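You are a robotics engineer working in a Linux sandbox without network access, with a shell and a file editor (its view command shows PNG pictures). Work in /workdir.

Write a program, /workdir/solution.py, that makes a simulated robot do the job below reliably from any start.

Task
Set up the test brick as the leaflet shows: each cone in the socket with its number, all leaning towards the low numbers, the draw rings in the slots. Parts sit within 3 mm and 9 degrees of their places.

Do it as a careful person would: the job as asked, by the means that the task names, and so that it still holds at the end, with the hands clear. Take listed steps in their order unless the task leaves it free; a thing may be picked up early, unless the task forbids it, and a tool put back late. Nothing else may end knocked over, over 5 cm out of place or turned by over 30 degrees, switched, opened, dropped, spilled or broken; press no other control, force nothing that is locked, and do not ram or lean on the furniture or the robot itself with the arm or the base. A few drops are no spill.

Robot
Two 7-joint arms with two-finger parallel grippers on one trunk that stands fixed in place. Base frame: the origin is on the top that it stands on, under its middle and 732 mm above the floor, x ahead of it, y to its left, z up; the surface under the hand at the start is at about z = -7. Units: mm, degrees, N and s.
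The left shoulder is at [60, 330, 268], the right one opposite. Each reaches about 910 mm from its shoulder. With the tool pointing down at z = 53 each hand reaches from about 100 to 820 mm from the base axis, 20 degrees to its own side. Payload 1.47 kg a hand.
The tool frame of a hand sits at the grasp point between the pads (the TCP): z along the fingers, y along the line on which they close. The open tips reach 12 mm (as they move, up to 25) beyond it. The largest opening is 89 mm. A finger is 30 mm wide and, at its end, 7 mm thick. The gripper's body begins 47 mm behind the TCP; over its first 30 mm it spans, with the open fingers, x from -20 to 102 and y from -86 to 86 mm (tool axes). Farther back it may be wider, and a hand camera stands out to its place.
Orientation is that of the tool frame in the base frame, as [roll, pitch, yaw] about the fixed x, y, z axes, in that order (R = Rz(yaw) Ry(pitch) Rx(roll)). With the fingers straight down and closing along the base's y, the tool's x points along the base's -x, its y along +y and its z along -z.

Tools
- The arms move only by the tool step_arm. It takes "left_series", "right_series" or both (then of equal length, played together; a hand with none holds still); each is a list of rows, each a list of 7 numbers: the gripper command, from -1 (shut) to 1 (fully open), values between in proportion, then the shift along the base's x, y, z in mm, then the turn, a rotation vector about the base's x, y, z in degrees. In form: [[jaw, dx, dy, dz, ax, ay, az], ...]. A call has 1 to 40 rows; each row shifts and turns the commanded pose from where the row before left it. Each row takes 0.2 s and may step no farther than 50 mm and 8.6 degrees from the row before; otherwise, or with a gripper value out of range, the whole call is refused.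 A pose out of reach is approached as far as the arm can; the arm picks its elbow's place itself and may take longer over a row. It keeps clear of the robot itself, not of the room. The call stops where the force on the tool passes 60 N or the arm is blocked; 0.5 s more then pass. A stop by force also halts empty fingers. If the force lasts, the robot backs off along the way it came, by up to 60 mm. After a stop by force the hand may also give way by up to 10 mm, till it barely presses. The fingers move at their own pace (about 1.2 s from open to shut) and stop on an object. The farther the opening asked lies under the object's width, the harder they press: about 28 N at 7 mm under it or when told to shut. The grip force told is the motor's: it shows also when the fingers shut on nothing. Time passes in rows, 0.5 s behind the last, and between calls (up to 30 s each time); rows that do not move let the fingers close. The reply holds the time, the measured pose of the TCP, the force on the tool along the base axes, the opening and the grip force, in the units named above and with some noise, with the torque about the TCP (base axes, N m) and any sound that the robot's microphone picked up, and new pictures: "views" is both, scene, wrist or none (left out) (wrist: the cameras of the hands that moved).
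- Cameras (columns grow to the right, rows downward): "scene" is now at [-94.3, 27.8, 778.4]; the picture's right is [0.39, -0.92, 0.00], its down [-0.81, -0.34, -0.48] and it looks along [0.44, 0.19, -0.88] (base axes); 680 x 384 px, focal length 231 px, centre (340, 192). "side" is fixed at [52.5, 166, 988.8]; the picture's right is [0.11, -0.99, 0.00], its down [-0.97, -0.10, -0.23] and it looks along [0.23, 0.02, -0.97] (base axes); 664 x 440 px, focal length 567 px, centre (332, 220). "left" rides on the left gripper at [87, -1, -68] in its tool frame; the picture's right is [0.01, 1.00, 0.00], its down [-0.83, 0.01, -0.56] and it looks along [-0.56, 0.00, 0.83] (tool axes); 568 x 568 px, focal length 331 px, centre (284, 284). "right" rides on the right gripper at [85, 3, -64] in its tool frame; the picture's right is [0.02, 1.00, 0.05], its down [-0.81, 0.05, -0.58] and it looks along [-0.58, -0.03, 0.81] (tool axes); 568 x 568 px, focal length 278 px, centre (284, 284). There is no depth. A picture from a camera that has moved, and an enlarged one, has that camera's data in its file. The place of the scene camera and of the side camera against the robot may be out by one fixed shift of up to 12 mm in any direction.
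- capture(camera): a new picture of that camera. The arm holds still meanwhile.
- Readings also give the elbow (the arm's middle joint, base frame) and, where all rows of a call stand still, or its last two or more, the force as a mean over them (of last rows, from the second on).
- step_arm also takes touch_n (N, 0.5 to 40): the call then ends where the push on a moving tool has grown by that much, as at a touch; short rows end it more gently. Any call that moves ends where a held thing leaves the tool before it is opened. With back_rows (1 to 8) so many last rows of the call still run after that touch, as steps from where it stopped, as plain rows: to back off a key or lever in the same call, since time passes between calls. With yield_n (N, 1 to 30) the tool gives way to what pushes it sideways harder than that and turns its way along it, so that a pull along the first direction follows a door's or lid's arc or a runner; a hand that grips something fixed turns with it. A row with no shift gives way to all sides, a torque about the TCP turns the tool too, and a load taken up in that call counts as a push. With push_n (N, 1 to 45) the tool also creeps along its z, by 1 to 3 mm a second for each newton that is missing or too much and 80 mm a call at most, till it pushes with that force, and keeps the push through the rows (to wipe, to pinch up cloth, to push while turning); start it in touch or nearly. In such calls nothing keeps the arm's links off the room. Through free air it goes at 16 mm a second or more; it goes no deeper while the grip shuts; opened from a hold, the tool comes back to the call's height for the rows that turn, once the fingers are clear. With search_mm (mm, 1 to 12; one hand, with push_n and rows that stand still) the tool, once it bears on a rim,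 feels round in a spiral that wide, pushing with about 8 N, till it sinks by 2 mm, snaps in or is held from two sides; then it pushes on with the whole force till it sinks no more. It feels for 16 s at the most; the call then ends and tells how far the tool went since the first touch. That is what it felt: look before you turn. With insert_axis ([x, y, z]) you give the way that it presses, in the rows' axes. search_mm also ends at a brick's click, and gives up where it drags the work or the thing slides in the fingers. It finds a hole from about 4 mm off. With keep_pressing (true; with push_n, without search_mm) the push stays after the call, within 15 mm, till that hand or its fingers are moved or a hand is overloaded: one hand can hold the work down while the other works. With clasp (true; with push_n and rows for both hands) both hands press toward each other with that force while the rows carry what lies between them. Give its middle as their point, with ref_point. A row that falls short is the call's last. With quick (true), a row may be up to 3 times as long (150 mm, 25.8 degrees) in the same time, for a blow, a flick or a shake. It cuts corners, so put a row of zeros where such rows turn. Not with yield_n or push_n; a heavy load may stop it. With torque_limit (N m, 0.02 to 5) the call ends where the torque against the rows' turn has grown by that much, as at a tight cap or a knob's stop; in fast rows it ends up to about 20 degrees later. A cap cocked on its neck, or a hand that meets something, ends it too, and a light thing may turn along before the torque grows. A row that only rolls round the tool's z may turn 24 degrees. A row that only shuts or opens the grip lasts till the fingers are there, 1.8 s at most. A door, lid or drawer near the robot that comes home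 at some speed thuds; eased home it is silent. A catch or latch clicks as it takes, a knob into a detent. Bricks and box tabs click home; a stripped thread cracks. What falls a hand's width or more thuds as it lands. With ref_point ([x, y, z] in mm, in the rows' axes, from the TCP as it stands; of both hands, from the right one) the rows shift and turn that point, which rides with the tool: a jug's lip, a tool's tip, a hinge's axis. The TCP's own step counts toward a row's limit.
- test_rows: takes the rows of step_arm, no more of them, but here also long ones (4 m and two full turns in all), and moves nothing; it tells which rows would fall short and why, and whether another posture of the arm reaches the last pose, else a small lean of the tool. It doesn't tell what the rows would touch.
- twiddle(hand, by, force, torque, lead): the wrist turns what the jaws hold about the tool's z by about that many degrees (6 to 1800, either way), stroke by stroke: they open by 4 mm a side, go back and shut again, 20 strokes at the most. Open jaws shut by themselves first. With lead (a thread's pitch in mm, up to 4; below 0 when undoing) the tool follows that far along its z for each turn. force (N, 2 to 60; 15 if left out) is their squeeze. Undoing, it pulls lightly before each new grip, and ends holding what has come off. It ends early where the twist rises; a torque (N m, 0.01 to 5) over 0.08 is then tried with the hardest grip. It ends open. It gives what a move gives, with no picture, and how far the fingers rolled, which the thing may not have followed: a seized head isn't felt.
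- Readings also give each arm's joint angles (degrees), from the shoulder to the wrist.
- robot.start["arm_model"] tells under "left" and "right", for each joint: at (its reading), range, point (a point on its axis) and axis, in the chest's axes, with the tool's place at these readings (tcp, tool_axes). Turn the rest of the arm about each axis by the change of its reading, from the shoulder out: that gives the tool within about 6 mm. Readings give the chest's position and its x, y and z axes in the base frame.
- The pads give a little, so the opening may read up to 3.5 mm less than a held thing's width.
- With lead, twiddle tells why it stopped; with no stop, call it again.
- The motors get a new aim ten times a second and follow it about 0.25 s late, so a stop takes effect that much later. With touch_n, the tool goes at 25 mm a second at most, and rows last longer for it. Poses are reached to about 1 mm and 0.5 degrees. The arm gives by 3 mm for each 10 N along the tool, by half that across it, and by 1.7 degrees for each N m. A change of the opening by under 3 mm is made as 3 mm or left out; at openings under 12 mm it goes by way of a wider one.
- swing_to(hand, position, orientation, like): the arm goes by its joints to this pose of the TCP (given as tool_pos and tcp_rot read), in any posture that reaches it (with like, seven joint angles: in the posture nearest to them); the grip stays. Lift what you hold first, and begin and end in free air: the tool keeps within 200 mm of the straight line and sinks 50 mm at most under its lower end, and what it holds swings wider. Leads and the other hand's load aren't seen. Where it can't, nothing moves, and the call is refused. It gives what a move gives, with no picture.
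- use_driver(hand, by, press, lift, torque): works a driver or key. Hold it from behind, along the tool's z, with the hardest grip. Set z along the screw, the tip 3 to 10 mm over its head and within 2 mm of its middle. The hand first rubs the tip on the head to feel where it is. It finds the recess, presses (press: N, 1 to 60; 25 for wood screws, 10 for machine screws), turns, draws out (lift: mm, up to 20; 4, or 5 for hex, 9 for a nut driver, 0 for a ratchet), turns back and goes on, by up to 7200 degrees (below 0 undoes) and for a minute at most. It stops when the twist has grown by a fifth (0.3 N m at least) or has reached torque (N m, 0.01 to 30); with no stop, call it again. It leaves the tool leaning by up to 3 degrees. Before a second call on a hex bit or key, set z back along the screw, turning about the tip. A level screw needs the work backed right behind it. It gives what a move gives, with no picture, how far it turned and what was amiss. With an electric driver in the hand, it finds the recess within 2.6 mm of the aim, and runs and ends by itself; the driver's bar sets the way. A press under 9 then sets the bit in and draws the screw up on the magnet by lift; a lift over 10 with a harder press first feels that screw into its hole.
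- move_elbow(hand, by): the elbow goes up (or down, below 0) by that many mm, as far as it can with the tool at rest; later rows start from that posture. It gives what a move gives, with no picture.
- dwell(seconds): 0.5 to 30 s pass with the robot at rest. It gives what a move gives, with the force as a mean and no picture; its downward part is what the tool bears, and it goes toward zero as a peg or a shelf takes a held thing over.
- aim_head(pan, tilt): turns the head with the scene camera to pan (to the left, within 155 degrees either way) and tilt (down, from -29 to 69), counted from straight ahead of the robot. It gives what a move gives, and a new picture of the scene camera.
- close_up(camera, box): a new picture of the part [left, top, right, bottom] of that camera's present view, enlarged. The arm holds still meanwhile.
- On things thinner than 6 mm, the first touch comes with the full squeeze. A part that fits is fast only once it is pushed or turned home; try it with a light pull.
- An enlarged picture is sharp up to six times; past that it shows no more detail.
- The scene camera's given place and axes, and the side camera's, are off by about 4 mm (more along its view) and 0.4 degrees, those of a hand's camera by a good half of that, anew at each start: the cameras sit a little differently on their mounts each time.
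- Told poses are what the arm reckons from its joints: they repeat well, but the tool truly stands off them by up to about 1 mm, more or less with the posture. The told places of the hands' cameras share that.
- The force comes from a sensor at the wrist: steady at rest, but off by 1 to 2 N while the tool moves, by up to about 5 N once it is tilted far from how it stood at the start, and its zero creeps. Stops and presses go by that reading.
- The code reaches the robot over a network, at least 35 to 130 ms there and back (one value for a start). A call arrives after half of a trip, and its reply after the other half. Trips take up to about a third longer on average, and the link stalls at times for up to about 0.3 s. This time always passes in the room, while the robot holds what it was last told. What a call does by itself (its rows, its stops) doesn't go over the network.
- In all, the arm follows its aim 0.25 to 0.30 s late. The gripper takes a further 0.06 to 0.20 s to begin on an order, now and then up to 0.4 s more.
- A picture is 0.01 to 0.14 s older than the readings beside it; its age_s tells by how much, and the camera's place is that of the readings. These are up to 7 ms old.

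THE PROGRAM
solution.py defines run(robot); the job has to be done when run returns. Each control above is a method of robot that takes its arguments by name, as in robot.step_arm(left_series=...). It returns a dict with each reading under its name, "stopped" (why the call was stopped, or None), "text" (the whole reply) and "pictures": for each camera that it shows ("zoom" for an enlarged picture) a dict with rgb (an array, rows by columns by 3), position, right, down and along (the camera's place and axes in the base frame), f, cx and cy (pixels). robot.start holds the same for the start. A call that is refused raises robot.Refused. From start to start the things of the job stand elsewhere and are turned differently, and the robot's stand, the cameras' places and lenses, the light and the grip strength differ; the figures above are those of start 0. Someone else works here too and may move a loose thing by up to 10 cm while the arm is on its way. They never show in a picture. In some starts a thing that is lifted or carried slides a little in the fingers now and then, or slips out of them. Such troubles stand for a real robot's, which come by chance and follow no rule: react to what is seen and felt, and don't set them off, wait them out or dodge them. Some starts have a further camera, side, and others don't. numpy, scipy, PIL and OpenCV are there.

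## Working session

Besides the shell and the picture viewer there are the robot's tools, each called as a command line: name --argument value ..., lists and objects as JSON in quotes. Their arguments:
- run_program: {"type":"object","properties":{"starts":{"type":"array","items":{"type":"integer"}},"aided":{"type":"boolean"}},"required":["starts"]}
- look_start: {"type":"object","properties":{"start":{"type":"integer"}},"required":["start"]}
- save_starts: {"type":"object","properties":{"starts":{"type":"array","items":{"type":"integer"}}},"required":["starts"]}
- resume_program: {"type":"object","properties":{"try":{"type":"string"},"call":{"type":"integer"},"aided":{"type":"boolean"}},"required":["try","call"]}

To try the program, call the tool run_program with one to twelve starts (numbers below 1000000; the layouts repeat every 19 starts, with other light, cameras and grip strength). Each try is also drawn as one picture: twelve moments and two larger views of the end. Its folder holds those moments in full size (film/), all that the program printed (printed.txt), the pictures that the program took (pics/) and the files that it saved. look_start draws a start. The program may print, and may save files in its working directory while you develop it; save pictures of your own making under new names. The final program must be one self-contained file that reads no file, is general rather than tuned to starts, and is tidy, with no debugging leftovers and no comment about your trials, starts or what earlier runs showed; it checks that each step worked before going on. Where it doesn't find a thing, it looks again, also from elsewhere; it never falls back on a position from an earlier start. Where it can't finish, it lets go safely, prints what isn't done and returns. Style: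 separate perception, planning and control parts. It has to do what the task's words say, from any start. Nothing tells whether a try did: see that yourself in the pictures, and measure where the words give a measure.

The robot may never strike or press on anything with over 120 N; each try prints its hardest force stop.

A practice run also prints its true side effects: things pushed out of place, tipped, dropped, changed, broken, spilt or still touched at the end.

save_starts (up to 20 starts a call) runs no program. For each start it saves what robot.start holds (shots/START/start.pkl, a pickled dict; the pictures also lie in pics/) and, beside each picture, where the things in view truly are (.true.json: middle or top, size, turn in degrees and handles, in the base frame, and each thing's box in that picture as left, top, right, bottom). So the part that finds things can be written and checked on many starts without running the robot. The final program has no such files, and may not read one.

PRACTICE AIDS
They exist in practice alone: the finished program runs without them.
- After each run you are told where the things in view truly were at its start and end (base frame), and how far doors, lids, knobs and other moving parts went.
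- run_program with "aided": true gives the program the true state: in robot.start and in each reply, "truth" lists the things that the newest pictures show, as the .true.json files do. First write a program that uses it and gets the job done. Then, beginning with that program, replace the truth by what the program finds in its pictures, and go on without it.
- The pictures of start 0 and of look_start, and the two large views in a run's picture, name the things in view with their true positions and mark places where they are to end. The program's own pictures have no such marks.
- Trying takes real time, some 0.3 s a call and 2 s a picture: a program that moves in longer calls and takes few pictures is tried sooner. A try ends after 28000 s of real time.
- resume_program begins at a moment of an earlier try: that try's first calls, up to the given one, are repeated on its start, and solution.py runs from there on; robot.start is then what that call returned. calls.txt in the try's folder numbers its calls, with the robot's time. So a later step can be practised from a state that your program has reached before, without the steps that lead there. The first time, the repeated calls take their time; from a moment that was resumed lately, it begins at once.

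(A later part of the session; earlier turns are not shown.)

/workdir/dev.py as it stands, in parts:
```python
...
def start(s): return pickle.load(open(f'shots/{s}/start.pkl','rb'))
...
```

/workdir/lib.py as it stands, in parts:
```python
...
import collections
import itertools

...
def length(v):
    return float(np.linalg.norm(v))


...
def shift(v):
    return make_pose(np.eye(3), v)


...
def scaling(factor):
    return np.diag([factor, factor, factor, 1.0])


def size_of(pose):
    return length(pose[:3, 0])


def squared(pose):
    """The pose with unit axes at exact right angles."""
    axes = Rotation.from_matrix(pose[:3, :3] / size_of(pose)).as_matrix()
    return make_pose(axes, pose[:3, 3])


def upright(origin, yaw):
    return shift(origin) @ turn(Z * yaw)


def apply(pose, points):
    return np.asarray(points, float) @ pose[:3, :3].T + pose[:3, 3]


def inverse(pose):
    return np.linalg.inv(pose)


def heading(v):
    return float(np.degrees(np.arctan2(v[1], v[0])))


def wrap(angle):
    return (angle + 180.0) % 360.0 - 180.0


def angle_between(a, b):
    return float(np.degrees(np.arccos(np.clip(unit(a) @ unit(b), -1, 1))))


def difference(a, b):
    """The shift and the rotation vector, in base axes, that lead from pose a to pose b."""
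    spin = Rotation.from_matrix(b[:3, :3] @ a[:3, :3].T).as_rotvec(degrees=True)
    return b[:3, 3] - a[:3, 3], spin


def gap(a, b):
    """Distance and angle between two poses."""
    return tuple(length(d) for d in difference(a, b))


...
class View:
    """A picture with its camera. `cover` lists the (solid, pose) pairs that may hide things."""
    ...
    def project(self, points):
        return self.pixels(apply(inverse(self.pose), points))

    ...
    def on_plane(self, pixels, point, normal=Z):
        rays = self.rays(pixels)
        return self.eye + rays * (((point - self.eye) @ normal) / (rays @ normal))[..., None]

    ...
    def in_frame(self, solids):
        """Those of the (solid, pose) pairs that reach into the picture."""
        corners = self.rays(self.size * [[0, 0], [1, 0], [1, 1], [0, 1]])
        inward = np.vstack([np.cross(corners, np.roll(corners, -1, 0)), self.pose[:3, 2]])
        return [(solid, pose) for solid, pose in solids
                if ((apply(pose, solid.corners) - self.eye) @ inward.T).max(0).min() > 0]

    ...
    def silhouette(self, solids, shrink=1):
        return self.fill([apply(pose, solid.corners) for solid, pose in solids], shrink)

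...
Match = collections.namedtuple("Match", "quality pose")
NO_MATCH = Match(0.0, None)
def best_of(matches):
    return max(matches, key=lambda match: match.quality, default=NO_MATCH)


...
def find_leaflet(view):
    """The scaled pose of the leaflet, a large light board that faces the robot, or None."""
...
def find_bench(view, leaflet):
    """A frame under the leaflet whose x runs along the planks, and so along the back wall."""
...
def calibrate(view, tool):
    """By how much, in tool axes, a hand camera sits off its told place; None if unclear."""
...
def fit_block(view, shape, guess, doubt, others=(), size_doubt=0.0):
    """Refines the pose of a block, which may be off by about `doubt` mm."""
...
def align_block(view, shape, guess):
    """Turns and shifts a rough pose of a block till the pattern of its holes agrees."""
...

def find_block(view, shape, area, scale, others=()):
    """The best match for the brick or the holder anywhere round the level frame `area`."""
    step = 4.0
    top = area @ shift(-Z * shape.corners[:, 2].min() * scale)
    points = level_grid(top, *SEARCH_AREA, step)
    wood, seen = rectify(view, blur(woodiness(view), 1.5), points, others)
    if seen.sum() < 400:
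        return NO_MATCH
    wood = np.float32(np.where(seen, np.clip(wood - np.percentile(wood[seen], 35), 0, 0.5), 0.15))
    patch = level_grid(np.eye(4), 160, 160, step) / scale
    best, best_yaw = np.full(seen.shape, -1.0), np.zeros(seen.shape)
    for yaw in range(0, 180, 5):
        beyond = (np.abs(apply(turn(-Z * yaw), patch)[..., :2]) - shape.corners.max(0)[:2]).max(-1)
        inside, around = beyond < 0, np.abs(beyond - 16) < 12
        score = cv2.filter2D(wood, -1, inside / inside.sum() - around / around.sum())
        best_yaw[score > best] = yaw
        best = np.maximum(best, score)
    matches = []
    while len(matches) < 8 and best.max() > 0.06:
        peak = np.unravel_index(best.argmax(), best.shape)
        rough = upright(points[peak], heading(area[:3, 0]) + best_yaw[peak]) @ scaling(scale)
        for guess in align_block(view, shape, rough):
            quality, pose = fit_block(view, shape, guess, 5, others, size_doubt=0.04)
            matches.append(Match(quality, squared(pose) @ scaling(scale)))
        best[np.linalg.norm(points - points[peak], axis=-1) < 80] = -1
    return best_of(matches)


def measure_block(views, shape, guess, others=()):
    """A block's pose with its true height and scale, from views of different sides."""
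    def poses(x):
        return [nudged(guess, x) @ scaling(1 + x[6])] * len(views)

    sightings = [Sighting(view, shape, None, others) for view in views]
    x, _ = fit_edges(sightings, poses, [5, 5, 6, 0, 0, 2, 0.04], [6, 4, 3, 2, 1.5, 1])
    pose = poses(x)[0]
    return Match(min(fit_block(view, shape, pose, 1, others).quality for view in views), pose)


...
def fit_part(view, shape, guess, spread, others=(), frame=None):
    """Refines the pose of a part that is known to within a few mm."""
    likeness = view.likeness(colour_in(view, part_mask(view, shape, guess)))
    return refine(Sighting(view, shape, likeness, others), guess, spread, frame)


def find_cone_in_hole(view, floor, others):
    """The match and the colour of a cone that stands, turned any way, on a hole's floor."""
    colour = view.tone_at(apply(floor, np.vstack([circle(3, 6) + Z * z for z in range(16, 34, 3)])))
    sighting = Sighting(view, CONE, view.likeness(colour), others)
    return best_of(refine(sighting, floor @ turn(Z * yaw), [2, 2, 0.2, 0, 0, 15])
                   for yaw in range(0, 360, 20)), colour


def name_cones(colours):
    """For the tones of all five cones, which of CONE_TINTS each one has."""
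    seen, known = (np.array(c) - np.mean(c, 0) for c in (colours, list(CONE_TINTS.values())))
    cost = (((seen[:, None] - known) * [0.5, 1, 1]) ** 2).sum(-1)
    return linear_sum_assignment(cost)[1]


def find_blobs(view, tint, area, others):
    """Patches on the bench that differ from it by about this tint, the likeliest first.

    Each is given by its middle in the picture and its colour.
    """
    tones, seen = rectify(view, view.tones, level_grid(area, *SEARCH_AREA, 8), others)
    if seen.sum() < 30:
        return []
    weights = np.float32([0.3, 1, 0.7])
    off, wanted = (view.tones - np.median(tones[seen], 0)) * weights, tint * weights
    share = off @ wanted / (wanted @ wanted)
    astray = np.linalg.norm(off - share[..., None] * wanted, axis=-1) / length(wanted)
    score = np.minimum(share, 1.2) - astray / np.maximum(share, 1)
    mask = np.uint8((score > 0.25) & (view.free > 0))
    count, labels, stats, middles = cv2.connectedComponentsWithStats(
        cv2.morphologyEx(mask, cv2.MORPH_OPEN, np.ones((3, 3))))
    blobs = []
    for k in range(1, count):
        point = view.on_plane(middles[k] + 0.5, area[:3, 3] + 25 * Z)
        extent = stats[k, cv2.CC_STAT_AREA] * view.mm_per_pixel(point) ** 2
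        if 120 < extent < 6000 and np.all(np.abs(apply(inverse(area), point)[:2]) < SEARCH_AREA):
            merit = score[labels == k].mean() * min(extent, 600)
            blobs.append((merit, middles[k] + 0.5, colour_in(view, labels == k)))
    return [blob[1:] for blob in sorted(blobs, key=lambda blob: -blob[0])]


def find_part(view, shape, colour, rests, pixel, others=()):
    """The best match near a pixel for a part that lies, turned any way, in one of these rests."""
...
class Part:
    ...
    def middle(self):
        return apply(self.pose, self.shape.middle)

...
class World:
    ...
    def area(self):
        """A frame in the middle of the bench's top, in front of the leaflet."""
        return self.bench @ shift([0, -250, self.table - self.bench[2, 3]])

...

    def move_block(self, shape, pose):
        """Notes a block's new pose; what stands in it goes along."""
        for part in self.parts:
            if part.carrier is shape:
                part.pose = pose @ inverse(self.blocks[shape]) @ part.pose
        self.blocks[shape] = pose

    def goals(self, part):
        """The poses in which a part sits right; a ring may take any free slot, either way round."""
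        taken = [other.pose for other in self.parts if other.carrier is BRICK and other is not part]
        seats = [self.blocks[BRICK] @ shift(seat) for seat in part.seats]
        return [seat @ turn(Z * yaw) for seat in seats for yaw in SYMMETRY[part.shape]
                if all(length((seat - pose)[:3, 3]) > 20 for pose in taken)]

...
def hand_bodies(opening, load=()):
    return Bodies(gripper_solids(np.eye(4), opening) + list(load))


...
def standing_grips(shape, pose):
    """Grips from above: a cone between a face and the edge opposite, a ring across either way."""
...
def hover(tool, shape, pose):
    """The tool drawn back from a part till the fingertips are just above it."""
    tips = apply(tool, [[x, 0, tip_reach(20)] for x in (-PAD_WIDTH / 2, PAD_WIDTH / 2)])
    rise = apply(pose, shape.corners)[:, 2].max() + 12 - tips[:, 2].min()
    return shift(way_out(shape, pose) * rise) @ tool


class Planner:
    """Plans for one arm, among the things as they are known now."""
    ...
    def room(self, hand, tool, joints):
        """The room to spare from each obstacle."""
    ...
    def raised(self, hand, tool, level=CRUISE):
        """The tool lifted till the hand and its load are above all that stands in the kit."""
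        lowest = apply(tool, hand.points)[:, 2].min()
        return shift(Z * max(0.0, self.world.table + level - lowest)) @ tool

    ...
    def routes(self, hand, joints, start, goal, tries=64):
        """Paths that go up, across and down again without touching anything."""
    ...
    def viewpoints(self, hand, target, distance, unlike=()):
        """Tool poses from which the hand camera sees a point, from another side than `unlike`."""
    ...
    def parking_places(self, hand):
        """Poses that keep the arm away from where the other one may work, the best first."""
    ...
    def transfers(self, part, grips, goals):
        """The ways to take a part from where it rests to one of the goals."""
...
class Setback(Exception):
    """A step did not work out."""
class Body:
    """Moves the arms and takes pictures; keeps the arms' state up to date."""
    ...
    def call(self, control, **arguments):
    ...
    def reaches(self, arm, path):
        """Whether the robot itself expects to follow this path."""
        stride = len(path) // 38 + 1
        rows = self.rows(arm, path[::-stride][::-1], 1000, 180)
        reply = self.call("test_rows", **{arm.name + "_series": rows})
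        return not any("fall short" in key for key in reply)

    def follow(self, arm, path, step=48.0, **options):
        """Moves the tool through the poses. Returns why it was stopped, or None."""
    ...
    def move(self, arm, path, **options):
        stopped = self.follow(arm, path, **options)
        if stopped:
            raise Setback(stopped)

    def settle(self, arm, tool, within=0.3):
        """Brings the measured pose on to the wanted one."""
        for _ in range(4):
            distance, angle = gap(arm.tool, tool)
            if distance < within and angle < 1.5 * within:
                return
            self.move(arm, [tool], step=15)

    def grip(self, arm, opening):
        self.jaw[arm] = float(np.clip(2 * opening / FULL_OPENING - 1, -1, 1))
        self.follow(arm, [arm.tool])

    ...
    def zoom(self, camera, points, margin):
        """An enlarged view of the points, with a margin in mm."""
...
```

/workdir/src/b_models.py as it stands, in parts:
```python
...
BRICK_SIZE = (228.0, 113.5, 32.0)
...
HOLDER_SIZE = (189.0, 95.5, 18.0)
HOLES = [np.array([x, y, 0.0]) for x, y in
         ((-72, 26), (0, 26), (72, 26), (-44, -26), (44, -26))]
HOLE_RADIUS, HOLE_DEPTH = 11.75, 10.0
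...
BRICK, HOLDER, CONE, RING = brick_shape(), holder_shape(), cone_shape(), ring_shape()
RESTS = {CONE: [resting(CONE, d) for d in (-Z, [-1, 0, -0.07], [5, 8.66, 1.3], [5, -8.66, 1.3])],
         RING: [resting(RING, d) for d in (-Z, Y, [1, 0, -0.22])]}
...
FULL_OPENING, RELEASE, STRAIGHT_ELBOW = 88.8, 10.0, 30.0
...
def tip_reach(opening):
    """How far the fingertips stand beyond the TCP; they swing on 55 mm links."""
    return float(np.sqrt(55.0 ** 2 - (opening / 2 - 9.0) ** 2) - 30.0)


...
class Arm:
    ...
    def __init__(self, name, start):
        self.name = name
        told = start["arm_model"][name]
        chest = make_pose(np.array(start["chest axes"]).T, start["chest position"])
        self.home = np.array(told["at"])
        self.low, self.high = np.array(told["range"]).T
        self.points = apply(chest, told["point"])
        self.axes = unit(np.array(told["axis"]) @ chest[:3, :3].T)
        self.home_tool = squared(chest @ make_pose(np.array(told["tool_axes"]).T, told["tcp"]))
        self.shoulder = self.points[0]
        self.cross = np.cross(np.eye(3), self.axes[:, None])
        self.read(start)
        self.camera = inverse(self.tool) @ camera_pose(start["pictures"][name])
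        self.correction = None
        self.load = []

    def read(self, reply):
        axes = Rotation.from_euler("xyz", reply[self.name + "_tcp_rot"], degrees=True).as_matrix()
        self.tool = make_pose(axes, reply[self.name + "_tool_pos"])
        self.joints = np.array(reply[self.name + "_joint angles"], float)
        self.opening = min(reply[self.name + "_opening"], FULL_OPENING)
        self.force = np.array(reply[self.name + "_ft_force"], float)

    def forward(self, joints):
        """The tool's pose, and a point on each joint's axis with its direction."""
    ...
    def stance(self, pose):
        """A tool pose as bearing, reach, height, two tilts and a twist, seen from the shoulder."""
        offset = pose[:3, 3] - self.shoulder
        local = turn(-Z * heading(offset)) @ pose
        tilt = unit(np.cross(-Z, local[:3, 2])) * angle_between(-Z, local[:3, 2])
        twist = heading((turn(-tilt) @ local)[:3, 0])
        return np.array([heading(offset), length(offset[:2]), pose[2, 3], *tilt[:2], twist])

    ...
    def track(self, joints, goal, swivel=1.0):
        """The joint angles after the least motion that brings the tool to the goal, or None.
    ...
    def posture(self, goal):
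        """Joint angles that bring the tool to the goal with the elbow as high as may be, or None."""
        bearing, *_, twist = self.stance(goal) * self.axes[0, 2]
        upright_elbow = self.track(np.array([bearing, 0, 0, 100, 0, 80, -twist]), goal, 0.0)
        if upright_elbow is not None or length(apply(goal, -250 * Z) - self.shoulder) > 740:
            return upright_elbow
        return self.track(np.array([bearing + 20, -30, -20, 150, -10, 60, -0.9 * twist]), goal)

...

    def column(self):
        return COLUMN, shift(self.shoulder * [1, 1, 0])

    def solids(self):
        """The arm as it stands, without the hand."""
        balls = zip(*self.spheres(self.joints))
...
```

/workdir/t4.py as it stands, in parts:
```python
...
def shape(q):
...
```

```bash
cd /workdir && python3 - <<'E'
s=open('src/d_finding.py').read()
s=s.replace('''def find_block(view, shape, area, scale, others=()):
    """The best match for the brick or the holder anywhere round the level frame `area`."""''','''def find_blocks(view, shape, area, scale, others=()):
    """Matches for the brick or the holder anywhere round the level frame `area`, the best first."""''')
s=s.replace('''    if seen.sum() < 400:
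        return NO_MATCH''','''    if seen.sum() < 400:
        return []''')
a=s.index("    while len(matches) < 8");b=s.index("def measure_block")
s=s[:a]+'''    while len(matches) < 4 and best.max() > 0.06:
        peak = np.unravel_index(best.argmax(), best.shape)
        rough = upright(points[peak], heading(area[:3, 0]) + best_yaw[peak]) @ scaling(scale)
        quality, pose = best_of(fit_block(view, shape, guess, 5, others, size_doubt=0.04)
                                for guess in align_block(view, shape, rough))
        matches.append(Match(quality, squared(pose) @ scaling(scale)))
        best[np.linalg.norm(points - points[peak], axis=-1) < 80] = -1
    return sorted(matches, key=lambda match: -match.quality)


'''+s[b:]
open('src/d_finding.py','w').write(s)
s=open('src/b_models.py').read()
s=s.replace("        self.load = []\n","        self.part = self.hold = None\n")
s=s.replace('''    def column(self):''','''    def load(self):
        """The solids of the part in the hand, in tool axes."""
        return [] if self.part is None else self.part.solids(self.hold)

    def column(self):''')
open('src/b_models.py','w').write(s)
E
cat >> src/g_control.py <<'E'


class Pilot:
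    """Takes the hands from place to place, one at a time, along planned routes."""

    def __init__(self, body, world):
        self.body, self.world = body, world
        self.arms = sorted(body.arms, key=lambda arm: length(arm.shoulder - world.area()[:3, 3]))
        self.parked = set()

    def planner(self, arm, *without):
        return Planner(self.world, arm, self.body.other(arm), without)

    def raise_elbow(self, arm, planner, hand):
        best = arm.posture(arm.tool)
        if best is None or np.abs(best - arm.joints).max() > 150:
            return
        sag = arm.forward(best)[1][3, 2] - arm.forward(arm.joints)[1][3, 2]
        swing = [arm.track(joints, arm.tool) for joints in np.linspace(arm.joints, best, 6)]
        needed = np.minimum(planner.room(hand, arm.tool, arm.joints) - 2, 25)
        if sag > 25 and all(joints is not None and np.all(planner.room(hand, arm.tool, joints) > needed)
                            for joints in swing):
            with contextlib.suppress(Setback):
                self.body.call("move_elbow", hand=arm.name, by=float(sag - 3))

    def drive(self, arm, goals, without=(), tries=64):
        planner, hand = self.planner(arm, *without), hand_bodies(arm.opening, arm.load())
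        if gap(arm.tool, planner.raised(hand, arm.tool))[0] < 15:
            self.raise_elbow(arm, planner, hand)
        for goal in goals:
            for route in itertools.islice(planner.routes(hand, arm.joints, arm.tool, goal, tries), 3):
                if self.body.reaches(arm, route.path):
                    self.body.move(arm, route.path)
                    self.body.settle(arm, goal, within=4)
                    return
        raise Setback(f"the {arm.name} arm has no clear way")

    def park(self, arm):
        if arm not in self.parked:
            places = self.planner(arm).parking_places(hand_bodies(arm.opening, arm.load()))
            with contextlib.suppress(Setback):
                self.drive(arm, itertools.islice(places, 60), tries=5)
            self.parked.add(arm)

    def employ(self, arm):
        self.park(self.body.other(arm))
        self.parked.discard(arm)

    def travel(self, arm, goal, *without):
        self.employ(arm)
        self.drive(arm, [goal], without)

    def visit(self, target, distance, unlike=()):
        """Brings a hand camera to where it sees the target; returns that camera's name."""
        for arm in self.arms:
            hand = hand_bodies(arm.opening, arm.load())
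            if next(self.planner(arm).viewpoints(hand, target, distance, unlike), None) is None:
                if self.body.other(arm) in self.parked:
                    continue
            self.employ(arm)
            places = self.planner(arm).viewpoints(hand, target, distance, unlike)
            with contextlib.suppress(Setback):
                self.drive(arm, itertools.islice(places, 12), tries=16)
                return arm.name
        raise Setback("no hand can get a view of the place")
E
cat > src/h_job.py <<'E'


# ======================================================================================
# The job
# ======================================================================================

GOOD_BLOCK, GOOD_PART = 0.55, 0.6


class Scout:
    """Looks for the things and keeps what is known of them up to date."""

    def __init__(self, body, world, pilot):
        self.body, self.world, self.pilot = body, world, pilot

    def look(self, camera):
        """A whole picture. One that shows open fingers also tells where their camera sits."""
        view = self.body.look(camera)
        for arm in self.body.arms:
            if arm.name == camera and arm.correction is None and arm.opening > FULL_OPENING - 1:
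                arm.correction = calibrate(View(self.body.pictures[camera]), arm.tool)
                return self.body.view(camera, self.body.pictures[camera])
        return view

    def cameras(self):
        """Cameras that overlook the bench: first the fixed ones, then the hands' from many places."""
        yield from (camera for camera in ("scene", "side") if camera in self.body.pictures)
        for x, y in ((-270, 0), (0, -50), (270, 0), (-300, -220), (300, -220), (0, -270),
                     (-420, 180), (420, 180)):
            with contextlib.suppress(Setback):
                yield self.pilot.visit(apply(self.world.area(), [x, y, 0]), 400)
        for arm in self.body.arms:
            self.pilot.park(arm)
        yield "scene"

    def search(self, things):
        """Looks all over the bench for some blocks and parts; returns those it does not find."""
        for camera in self.cameras():
            view = self.look(camera)
            things = [thing for thing in things if not (
                self.spot_part if isinstance(thing, Part) else self.spot_block)(thing, camera, view)]
            if not things:
                break
        return things

    def spot_block(self, shape, camera, view):
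        world = self.world
        others = world.solids(shape, *world.parts)
        for rough in find_blocks(view, shape, world.area(), world.scale, others)[:2]:
            close = self.body.zoom(camera, apply(rough.pose, shape.corners), 45)
            match = best_of(find_blocks(close, shape, world.area(), world.scale, others))
            if match.quality > GOOD_BLOCK:
                world.move_block(shape, match.pose)
                return True
        return False

    def track_block(self, shape, camera, view):
        """Makes sure of a block that should be in the view; it may have been moved."""
        match = fit_block(view, shape, self.world.blocks[shape], 4, self.world.solids(shape))
        if match.quality > GOOD_BLOCK:
            self.world.move_block(shape, match.pose)
        elif not self.spot_block(shape, camera, view):
            missing = self.search([shape])
            raise Setback("a block is gone" if missing else "a block was moved")

    def rests(self, shape, point):
        """The ways in which a part may lie near this point: on the bench, or on a block."""
        levels = [self.world.table]
        for block, pose in self.world.blocks.items():
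            beyond = (np.abs(apply(inverse(pose), point)) - block.corners.max(0))[:2].max()
            if beyond < 15:
                levels = [pose[2, 3]] + (levels if beyond > -25 else [])
        return [shift(Z * level) @ scaling(self.world.scale) @ rest
                for level in levels for rest in RESTS[shape]]

    def spot_part(self, part, camera, view):
        """Finds a loose part by its colour and shape; nearest to where it was, if that is known."""
        world = self.world
        others = world.solids(part)
        known = [pair for pair in others if pair[0] not in BRICK.solids + HOLDER.solids]
        blobs = find_blobs(view, part.tint, world.area(), known)
        points = [view.on_plane(pixel, Z * (world.table + 25)) for pixel, _ in blobs[:4]]
        if part.pose is not None:
            points.sort(key=lambda point: length(point - part.middle()))
        for point in points:
            close = self.body.zoom(camera, [point], 65)
            blobs = find_blobs(close, part.tint, world.area(), known)
            for pixel, colour in sorted(blobs[:3], key=lambda b: length(b[0] - close.project(point)))[:1]:
                match = find_part(close, part.shape, colour, self.rests(part.shape, point), pixel, others)
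                if match.quality > GOOD_PART and not world.is_taken(part, match.pose):
                    part.rests(match.pose)
                    return True
        return False

    def confirm(self, part, camera, spread):
        """Whether a part is about where it is thought to be; if so, its pose is refined."""
        view = self.body.zoom(camera, apply(part.pose, part.shape.corners), 14)
        match = fit_part(view, part.shape, part.pose, spread, self.world.solids(part))
        if match.quality > GOOD_PART:
            part.pose = match.pose
        return match.quality > GOOD_PART

    def locate(self, part):
        """Takes a close look at a part, wherever it has got to."""
        eyes = []
        for _ in range(4):
            if part.pose is None and self.search([part]):
                break
            camera = self.pilot.visit(part.middle(), 270, eyes)
            view = self.look(camera)
            if part.carrier is not None:
                self.track_block(part.carrier, camera, view)
                if self.confirm(part, camera, [2, 2, 0.3, 2, 2, 10]):
                    return
            if self.spot_part(part, camera, view):
                return
            eyes.append(view.eye)
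            if len(eyes) > 1:
                part.rests(None)
        raise Setback(f"{part.name} cannot be found")

    def close_view(self, shape, eyes):
        """An enlarged view of a block, from a side not looked from yet."""
        for _ in range(3):
            with contextlib.suppress(Setback):
                camera = self.pilot.visit(self.world.blocks[shape][:3, 3], 270, eyes)
                self.track_block(shape, camera, self.look(camera))
                corners = apply(self.world.blocks[shape], shape.corners)
                return self.body.zoom(camera, np.vstack([corners, corners + 50 * Z]), 5)
        raise Setback("a block cannot be seen from close by")

    def measure_kit(self):
        """Takes the bench's height and the kit's size from views of the brick."""
        world, views = self.world, []
        for _ in range(6):
            view = self.close_view(BRICK, [view.eye for view, _ in views])
            views = [(earlier, pose) for earlier, pose in views
                     if np.all(np.less(gap(squared(pose), squared(world.blocks[BRICK])), (12, 1.5)))]
            views.append((view, world.blocks[BRICK]))
            if len(views) > 2:
                match = measure_block([view for view, _ in views], BRICK, world.blocks[BRICK],
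                                      world.solids(BRICK))
                if match.quality > GOOD_BLOCK:
                    return world.gauge(match.pose)
                del views[0]
        raise Setback("the brick cannot be measured")

    def read_holder(self):
        """Finds how each cone stands in the holder, and tells them apart by their colours."""
        world, eyes = self.world, []
        best, colours = [NO_MATCH] * len(HOLES), [None] * len(HOLES)
        while len(eyes) < 2 or (len(eyes) < 5 and min(match.quality for match in best) < 0.75):
            view = self.close_view(HOLDER, eyes)
            eyes.append(view.eye)
            holder = world.blocks[HOLDER]
            for k, hole in enumerate(HOLES):
                match, colour = find_cone_in_hole(view, holder @ shift(hole - HOLE_DEPTH * Z),
                                                  world.solids())
                if match.quality >= best[k].quality:
                    best[k], colours[k] = Match(match.quality, inverse(holder) @ match.pose), colour
        for match, index in zip(best, name_cones(colours)):
            world.cones[index].rests(world.blocks[HOLDER] @ match.pose, HOLDER)


class Job:
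    def __init__(self, robot):
        self.body = body = Body(robot)
        for arm in body.arms:
            arm.correction = calibrate(View(body.pictures[arm.name]), arm.tool)
        view = body.view("scene", body.pictures["scene"])
        leaflet = find_leaflet(view)
        self.world = World(leaflet, find_bench(view, leaflet), body.arms)
        self.pilot = Pilot(body, self.world)
        self.scout = Scout(body, self.world, self.pilot)

    def survey(self):
        world, scout = self.world, self.scout
        if set(scout.search([BRICK, HOLDER, *world.rings])) & {BRICK, HOLDER}:
            raise Setback("the brick or the cones' holder cannot be found")
        scout.measure_kit()
        scout.read_holder()

    def choose(self, part):
        """The best transfer of a part to its place."""
        options = []
        for arm in self.pilot.arms:
            grips = standing_grips(part.shape, part.pose)
            found = self.pilot.planner(arm, part).transfers(part, grips, self.world.goals(part))
            options += [(transfer.cost + 2 * (arm is not self.pilot.arms[0]), transfer) for transfer in found]
            if found and found[0].cost < 5:
                break
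        if not options:
            raise Setback(f"no grip leads {part.name} to its place")
        return min(options, key=lambda option: option[0])[1]

    def take(self, part, transfer):
        body, arm = self.body, transfer.arm
        relative = inverse(part.pose) @ transfer.grip.tool
        self.pilot.employ(arm)
        body.grip(arm, transfer.opening)
        self.pilot.travel(arm, hover(transfer.grip.tool, part.shape, part.pose))
        if not self.scout.confirm(part, arm.name, [3, 3, 0.2, 0, 0, 8]):
            raise Setback(f"{part.name} is not where it was")
        tool = part.pose @ relative
        body.settle(arm, hover(tool, part.shape, part.pose), within=1)
        body.move(arm, [tool], step=5, touch_n=7)
        if not self.scout.confirm(part, arm.name, [2, 2, 0.2, 0, 0, 4]):
            raise Setback(f"{part.name} is not between the fingers")
        body.settle(arm, part.pose @ relative)
        body.grip(arm, 0)
        if abs(arm.opening + 1.5 - transfer.grip.width) > 3.5:
            raise Setback(f"the fingers did not close on {part.name}")
        arm.part, arm.hold = part, inverse(arm.tool) @ part.pose
        part.rests(None)
        body.move(arm, [shift(20 * Z) @ arm.tool], step=7)

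    def see_hold(self, arm, view, spread):
        """Measures how the part sits in the fingers."""
        tips = arm.tool @ shift(Z * (tip_reach(arm.opening) - 8))
        match = fit_part(view, arm.part.shape, arm.tool @ arm.hold, spread, self.world.solids(), tips)
        if match.quality > GOOD_PART:
            arm.hold = inverse(arm.tool) @ match.pose
        return match.quality > GOOD_PART

    def check_grip(self, arm):
        if arm.opening < 2.5:
            raise Setback(f"{arm.part.name} slipped out of the fingers")

    def insert(self, arm, goal):
        body, world, part = self.body, self.world, arm.part
        seat = inverse(world.blocks[BRICK]) @ goal
        depth = -seat[2, 3] * world.scale

        def tool_at(height):
            return shift(Z * height) @ world.blocks[BRICK] @ seat @ inverse(arm.hold)

        self.check_grip(arm)
        hand = hand_bodies(arm.opening, arm.load())
        self.pilot.travel(arm, self.pilot.planner(arm).raised(hand, tool_at(0)))
        self.check_grip(arm)
        self.scout.track_block(BRICK, arm.name, body.look(arm.name))
        view = body.zoom(arm.name, apply(arm.tool @ arm.hold, part.shape.corners), 14)
        self.see_hold(arm, view, [3, 1, 3, 2, 6, 3])
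        body.move(arm, [tool_at(depth + 18)], step=20)
        for _ in range(4):
            self.check_grip(arm)
            view = body.zoom(arm.name, [apply(world.blocks[BRICK] @ seat, Z * (depth + 15))], 50)
            match = fit_block(view, BRICK, world.blocks[BRICK], 1.5,
                              world.solids(BRICK) + part.solids(arm.tool @ arm.hold))
            if match.quality > GOOD_BLOCK:
                world.move_block(BRICK, match.pose)
            self.see_hold(arm, view, [1, 1, 0.3, 1, 2, 2])
            body.settle(arm, tool_at(depth + 4))
            body.follow(arm, [tool_at(-5)], step=2, touch_n=6)
            self.check_grip(arm)
            if (arm.tool - tool_at(0))[2, 3] < 3:
                break
            body.move(arm, [tool_at(depth + 18)], step=7)
        else:
            raise Setback(f"{part.name} does not go in")
        body.grip(arm, arm.opening + 1.5 + RELEASE)
        arm.part = None
        part.rests(world.blocks[BRICK] @ seat, BRICK)
        body.move(arm, [hover(arm.tool, part.shape, part.pose)], step=12)
        if not self.scout.confirm(part, arm.name, [1, 1, 0.3, 2, 2, 3]):
            raise Setback(f"{part.name} does not stand in its place")

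    def clear(self, arm):
        hand = hand_bodies(arm.opening, arm.load())
        self.body.move(arm, [self.pilot.planner(arm).raised(hand, arm.tool)])

    def do(self):
        self.survey()
        for part in self.world.parts:
            if part.carrier is None:
                self.scout.locate(part)
            transfer = self.choose(part)
            self.take(part, transfer)
            self.insert(transfer.arm, transfer.goal)
            self.clear(transfer.arm)
        for arm in self.body.arms:
            self.pilot.park(arm)


def run(robot):
    try:
        Job(robot).do()
    except Setback as setback:
        print("Not done:", setback)
E
python3 - <<'E'
s=open('/workdir/src/e_world.py').read()
s=s.replace('''    def move_block(''','''    def gauge(self, brick):
        """Takes the bench's height and the kit's size from the brick's measured pose."""
        scale = size_of(brick)
        table = brick[2, 3] - scale * BRICK_SIZE[2]
        rise, growth = shift(Z * (table - self.table)), scaling(scale / self.scale)
        for part in self.parts:
            if part.pose is not None:
                part.pose = rise @ part.pose @ growth
        holder = self.blocks[HOLDER] @ growth
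        holder[2, 3] = table + scale * HOLDER_SIZE[2]
        self.table, self.scale, self.blocks = table, scale, {BRICK: brick, HOLDER: holder}

    def is_taken(self, part, pose):
        """Whether another part is known to be at about this pose."""
        return any(length(other.middle() - apply(pose, part.shape.middle)) < 22
                   for other in self.parts if other is not part and other.pose is not None)

    def move_block(''')
open('/workdir/src/e_world.py','w').write(s)
s=open('/workdir/src/a_geometry.py').read()
s=s.replace("import itertools","import contextlib\nimport itertools")
open('/workdir/src/a_geometry.py','w').write(s)
s=open('/workdir/src/d_finding.py').read()
s=s.replace("mask = np.uint8((score > 0.25) & (view.free > 0))","mask = np.uint8((score > 0.25) & (view.free > view.silhouette(view.in_frame(others))))")
open('/workdir/src/d_finding.py','w').write(s)
E
cat > devtail.py <<'E'

# ---------------- development only
import pickle as _pk, time as _tm, traceback as _tb, sys as _sys
np.set_printoptions(precision=1,suppress=True,linewidth=200)
class _Rec:
    def __init__(s,robot):
        s._r=robot;s.start=robot.start;s.Refused=robot.Refused;s.log=[];s.n=0;s.truth=robot.start.get('truth');s._keep('start',{},robot.start)
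    def _keep(s,name,k,r):
        r=dict(r);r['pictures']={c:{a:b for a,b in p.items() if a!='rgb'} for c,p in (r.get('pictures') or {}).items()};s.log.append((name,k,r))
    def __getattr__(s,name):
        def f(**k):
            try: r=getattr(s._r,name)(**k)
            except s.Refused as e: s.log.append((name,k,{'refused':str(e)}));_say('REFUSED',name,e);raise
            s.n+=1;s._keep(name,k,r)
            if r.get('pictures') and r.get('truth'): s.truth=r['truth']
            if r.get('stopped') and 'as was asked' not in r['stopped']: _say('STOP',r['stopped'])
            for l in r['text'].split('\n'):
                if 'sound' in l or 'short' in l or 'heard' in l: _say('  !',l[:200])
            return r
        return f
_R=None;_out=[]
def _say(*a):
    _out.append(f'[{_R.n if _R else 0}] '+' '.join(f'{x:.2f}' if isinstance(x,float) else str(x) for x in a))
    if _ECHO: _print(_out[-1])
_ECHO=False;_print=print
def print(*a): _say('>>',*a);_print(f'[{_R.n}]',*a)
def _vs(shape,pose):
    if pose is None: return 'None'
    c=apply(pose,shape.middle);o=f'{c} yaw {heading(pose[:3,0]):.1f} tilt {angle_between(pose[:3,2],Z):.1f}'
    T=[t for t in (_R.truth or []) if t['name']=={BRICK:'test brick',HOLDER:'cone holder',CONE:'firing cone',RING:'draw ring'}[shape]]
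    if T:
        t=min(T,key=lambda t:length(c-t['centre']));e=wrap(heading(pose[:3,0])-t['yaw'])
        o+=f" ERR {c-t['centre']} {(wrap(2*e)/2 if shape is RING else e):.1f} t{t['tilt']}"
    return o
_N={BRICK:'brick',HOLDER:'holder',CONE:'cone',RING:'ring'}
def _spy(owner,name,show):
    f=owner[name] if isinstance(owner,dict) else getattr(owner,name)
    def g(*a,**k):
        r=f(*a,**k);show(_sys._getframe(1).f_code.co_name,r,*a,**k);return r
    owner.__setitem__(name,g) if isinstance(owner,dict) else setattr(owner,name,g)
_G=globals()
def _m(n): return lambda c,r,v,sh,*a,**k: c!='<genexpr>' and _say(' ',c,n,_N[sh],float(r.quality),_vs(sh,r.pose))
for _n in ('fit_block','fit_part','find_part','measure_block'): _spy(_G,_n,_m(_n))
_spy(_G,'find_blocks',lambda c,r,v,sh,*a:_say('  find_blocks',_N[sh],[round(m.quality,2) for m in r],_vs(sh,best_of(r).pose)))
_spy(_G,'find_cone_in_hole',lambda c,r,*a:_say('  hole',r[0].quality,np.round(r[1]*100),_vs(CONE,r[0].pose)))
_spy(_G,'find_blobs',lambda c,r,*a,**k:_say('  blobs',[b[0].astype(int).tolist() for b in r[:6]]))
_spy(_G,'calibrate',lambda c,r,*a:_say('calibrate',r))
_spy(World,'gauge',lambda c,r,w,b:_say('gauge',float(w.table),f'{w.scale:.4f}',[(t['size'],t['foot_top_z']) for t in _R.truth or [] if t['name']=='test brick']))
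_spy(Job,'choose',lambda c,r,j,p,*a,**k:_say('CHOOSE',p.name,r.arm.name,float(r.cost),float(r.grip.cost),float(r.grip.width),r.arm.stance(r.grip.tool),r.arm.stance(r.goal@inverse(p.pose)@r.grip.tool)))
_spy(Body,'grip',lambda c,r,b,a,o:_say('  grip',float(o),float(a.opening),a.force))
_spy(Body,'settle',lambda c,r,b,a,t,within=.3:within<1 and _say('  settle',np.array(difference(t,a.tool)).ravel()))
_spy(Body,'follow',lambda c,r,b,a,p,**k:c!='move' and 'touch_n' in k and _say('  TOUCH',bool(r),np.array(difference(p[-1],a.tool)).ravel(),a.force))
_run=run
def run(robot):
    global _R
    _R=_Rec(robot);t=_tm.process_time()
    try: _run(_R)
    except Exception: _say(_tb.format_exc());raise
    finally:
        if not _ECHO: _pk.dump(_R.log,open('log.pkl','wb'));open('trace.txt','w').write('\n'.join(_out)+'\n');_print('cpu',round(_tm.process_time()-t))
E
cat > build.sh <<'E'
cd /workdir; cat src/[a-z]_*.py > lib.py; cat lib.py devtail.py $1 > solution.py
E
sh build.sh; python3 -c "import solution"; df -h . | tail -1
```

```text
/dev/vda        252G  1.8G   80G   3% /
```

run_program --starts '[2]' --aided true

```text
start 2: the program ran to its end; ended at 213 s after 180 calls; force stops 0; side effects: none; picture: runs/007_start2/film.png
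truly, at the start (base frame, mm): firing cone middle [547.0, 252.0, 44.0], turned 53.0 degrees; firing cone middle [674.0, 319.0, 44.0], turned -97.0 degrees; firing cone middle [623.0, 354.0, 44.0], turned 173.0 degrees; firing cone middle [545.0, 311.0, 44.0], turned -38.0 degrees; firing cone middle [607.0, 292.0, 44.0], turned 48.0 degrees; draw ring middle [83.0, 150.0, 27.0], turned -90.0 degrees; draw ring middle [203.0, 28.0, 27.0], turned 73.0 degrees; draw ring middle [459.0, 85.0, 27.0], turned -91.0 degrees; leaflet middle [555.0, -22.0, 128.0], turned -142.0 degrees; test brick middle [347.0, 128.0, 15.0], turned -90.0 degrees; cone holder middle [596.0, 310.0, 7.0], turned -152.0 degrees
truly, at the end (base frame, mm): firing cone middle [373.0, 215.0, 58.0], turned -89.0 degrees; firing cone middle [373.0, 172.0, 58.0], turned -90.0 degrees; firing cone middle [374.0, 130.0, 58.0], turned -90.0 degrees; firing cone middle [373.0, 88.0, 58.0], turned -90.0 degrees; firing cone middle [373.0, 46.0, 58.0], turned -90.0 degrees; draw ring middle [83.0, 150.0, 27.0], turned -90.0 degrees; draw ring middle [203.0, 28.0, 27.0], turned 73.0 degrees; draw ring middle [459.0, 85.0, 27.0], turned -91.0 degrees; test brick middle [347.0, 128.0, 15.0], turned -90.0 degrees
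[180] Not done: ring 1 is not where it was
cpu 17
```

```bash
cd /workdir; ls; ls runs; wc -l src/*.py devtail.py; cat runs/007_start2/trace.txt | tail -60
```

```text
a.txt
b.txt
bench.pkl
build.sh
cal0.pkl
dev.py
devtail.py
exp_lib.py
lib.py
mont.py
pics
runs
shots
solution.py
src
start0
t1.py
t10.py
t11.py
t12.py
t13.py
t14.py
t2.py
t3.py
t4.py
t5.py
t6.py
t7.py
t8.py
t9.py
v
002_start0
003_start0
004_start0
006_start11
007_start2
  194 src/a_geometry.py
  264 src/b_models.py
  192 src/c_vision.py
  262 src/d_finding.py
   91 src/e_world.py
  227 src/f_planning.py
  172 src/g_control.py
  289 src/h_job.py
   60 devtail.py
 1751 total
[73]   see_hold fit_part cone 0.99 [374.1 173.9 152.8] yaw -90.1 tilt 1.2 ERR [ 1.1 -0.1  1.8] -0.1 t0
[75]   insert fit_block brick 0.98 [347.4 129.   15.8] yaw -89.9 tilt 0.0 ERR [0.4 1.  0.8] 0.1 t0
[75]   see_hold fit_part cone 0.88 [374.2 172.9  87.6] yaw -89.6 tilt 0.4 ERR [ 1.2 -0.1  1.6] 0.4 t1
[79]   settle [ 0.3  1.2  0.4  0.2  0.4 -0.1]
[80]   TOUCH True [ 0.3 -0.2  5.8 -0.1 -0.2 -0.1] [0.1 0.1 0.3]
[81]   grip 22.70 23.10 [ 0.2 -0.2 -0.1]
[83]   confirm fit_part cone 1.00 [373.7 172.8  59.2] yaw -89.8 tilt 0.2 ERR [0.7 0.8 1.2] 0.2 t0
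[84] CHOOSE cone 10 left 2.70 0.00 11.70 [  2.  568.7  67.3   6.7   2.6  20.9] [-31.4 372.4  81.4  -6.3   3.4 151.4]
[85]   grip 31.70 32.00 [ 0.3 -0.1 -0.5]
[88]   confirm fit_part cone 1.00 [623.4 354.4  45.1] yaw 173.8 tilt 0.0 ERR [0.4 0.4 1.1] 0.8 t0
[90]   confirm fit_part cone 1.00 [623.8 354.7  45.1] yaw 173.7 tilt 0.0 ERR [0.8 0.7 1.1] 0.7 t0
[94]   settle [ 0.1  0.6  0.9  0.1 -0.3  0. ]
[95]   grip 0.00 11.20 [ 0.2  0.3 -0.2]
[99]   track_block fit_block brick 0.88 [347.2 128.1  15.8] yaw -90.0 tilt 0.0 ERR [0.2 0.1 0.8] -0.0 t0
[100]   see_hold fit_part cone 0.89 [373.2 130.2 152.6] yaw -89.8 tilt 0.8 ERR [0.2 0.2 1.6] 0.2 t0
[102]   insert fit_block brick 0.47 [346.8 128.6  15.8] yaw -89.9 tilt 0.0 ERR [-0.2  0.6  0.8] 0.1 t0
[102]   see_hold fit_part cone 0.95 [373.6 130.3  87.2] yaw -90.3 tilt 0.3 ERR [-0.4  0.3  1.2] -0.3 t1
[106]   settle [ 0.8 -0.  -0.3 -0.2 -0.5  0.1]
[107]   TOUCH True [ 0.3 -0.1 14.3 -0.2 -0.3  0. ] [ 0.3  0.2 -0.4]
[109]   insert fit_block brick 0.72 [347.2 128.9  15.8] yaw -89.9 tilt 0.0 ERR [0.2 0.9 0.8] 0.1 t0
[109]   see_hold fit_part cone 1.00 [374.2 130.5  87.6] yaw -89.9 tilt 0.3 ERR [0.2 0.5 1.6] 0.1 t1
[113]   settle [-0.2 -0.1 -0.6  0.2 -0.2 -0. ]
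[114]   TOUCH True [ 1.   0.1  5.5 -0.4  0.2 -0.5] [0.2 0.3 0.1]
[115]   grip 22.70 22.80 [ 0.5  0.1 -0.3]
[117]   confirm fit_part cone 1.00 [373.9 130.6  59.3] yaw -89.6 tilt 0.0 ERR [-0.1  0.6  1.3] 0.4 t0
[118] CHOOSE cone 11 left 2.41 0.00 11.70 [ -1.4 483.3  67.3  -7.2   0.9  -7.1] [-36.6 395.8  81.5  -6.6   2.9 -23.3]
[119]   grip 31.70 32.00 [ 0.3  0.  -0.5]
[122]   confirm fit_part cone 1.00 [545.5 311.8  45.1] yaw -37.8 tilt 0.0 ERR [0.5 0.8 1.1] 0.2 t0
[125]   confirm fit_part cone 1.00 [546.1 311.6  45.1] yaw -38.5 tilt 0.0 ERR [1.1 0.6 1.1] -0.5 t0
[129]   settle [-0.7  0.1 -0.8  0.2  0.1  0.1]
[130]   grip 0.00 11.60 [ 0.4  0.1 -0.5]
[134]   track_block fit_block brick 0.78 [347.5 128.5  15.9] yaw -89.9 tilt 0.0 ERR [0.5 0.5 0.9] 0.1 t0
[135]   see_hold fit_part cone 0.98 [374.2  89.9 152.6] yaw -90.1 tilt 1.4 ERR [1.2 0.9 0.6] -0.1 t1
[137]   insert fit_block brick 0.88 [347.8 128.9  15.8] yaw -89.9 tilt 0.0 ERR [0.8 0.9 0.8] 0.1 t0
[137]   see_hold fit_part cone 0.84 [373.4  87.9  87.3] yaw -90.0 tilt 0.6 ERR [ 1.4 -0.1  1.3] -0.0 t1
[138]   settle [ 0.  -0.1  0.1 -0.1 -0.2 -0.1]
[139]   TOUCH True [ 0.1  0.5  5.1 -0.  -0.2 -0.1] [0.2 0.1 0.1]
[140]   grip 23.10 23.10 [ 0.2  0.2 -0.4]
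[142]   confirm fit_part cone 1.00 [374.1  88.8  59.3] yaw -89.5 tilt 0.2 ERR [1.1 0.8 1.3] 0.5 t0
[143] CHOOSE cone 12 left 2.60 0.00 11.70 [ -4.1 541.6  67.4  -1.   -7.1  81.8] [-41.1 422.8  81.5  -6.8   2.3 -18.8]
[144]   grip 31.70 32.00 [ 0.3  0.1 -0.4]
[148]   confirm fit_part cone 0.91 [607.4 292.   45.2] yaw 47.7 tilt 0.0 ERR [ 0.4 -0.   1.2] -0.3 t0
[151]   confirm fit_part cone 0.96 [607.4 292.8  45.1] yaw 47.1 tilt 0.0 ERR [0.4 0.8 1.1] -0.9 t0
[155]   settle [ 0.1 -0.3 -0.4  0.4 -0.1 -0.3]
[156]   grip 0.00 11.20 [ 0.3  0.3 -0.4]
[160]   track_block fit_block brick 0.75 [348.3 127.9  15.9] yaw -90.2 tilt 0.0 ERR [ 1.3 -0.1  0.9] -0.2 t0
[161]   see_hold fit_part cone 0.59 [375.   46.8 153.1] yaw -90.4 tilt 1.5 ERR [ 1.  -0.2  1.1] -0.4 t1
[163]   insert fit_block brick 0.94 [347.9 128.1  15.7] yaw -90.0 tilt 0.0 ERR [0.9 0.1 0.7] 0.0 t0
[163]   see_hold fit_part cone 0.03 [374.1  45.5  86.7] yaw -89.7 tilt 0.3 ERR [ 1.1 -0.5  0.7] 0.3 t1
[167]   settle [-0.1  0.4  0.2 -0.1  0.5  0.1]
[168]   TOUCH True [ 0.6  0.1  5.1  0.1 -0.   0.1] [0.  0.2 0.5]
[169]   grip 22.70 23.10 [ 0.1  0.1 -0.2]
[171]   confirm fit_part cone 0.96 [374.   46.5  59.3] yaw -89.7 tilt 0.2 ERR [1.  0.5 1.3] 0.3 t0
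[175]   blobs [[274, 247]]
[176]   blobs [[272, 271]]
[176]   spot_part find_part ring 0.65 [ 82.7 150.7  27.9] yaw 91.5 tilt 0.0 ERR [-0.3  0.7  0.9] 1.5 t0
[176] CHOOSE ring 1 left 3.79 0.30 16.09 [-83.  186.   56.3   1.2  11.9 174.4] [-47.4 376.6  78.2   8.1   8.8 137.5]
[177]   grip 36.09 36.00 [ 0.3  0.  -0.5]
[180]   confirm fit_part ring 0.50 [ 83.  149.6  27.9] yaw 91.8 tilt 0.0 ERR [-0.  -0.4  0.9] 1.8 t0
[180] >> Not done: ring 1 is not where it was
```

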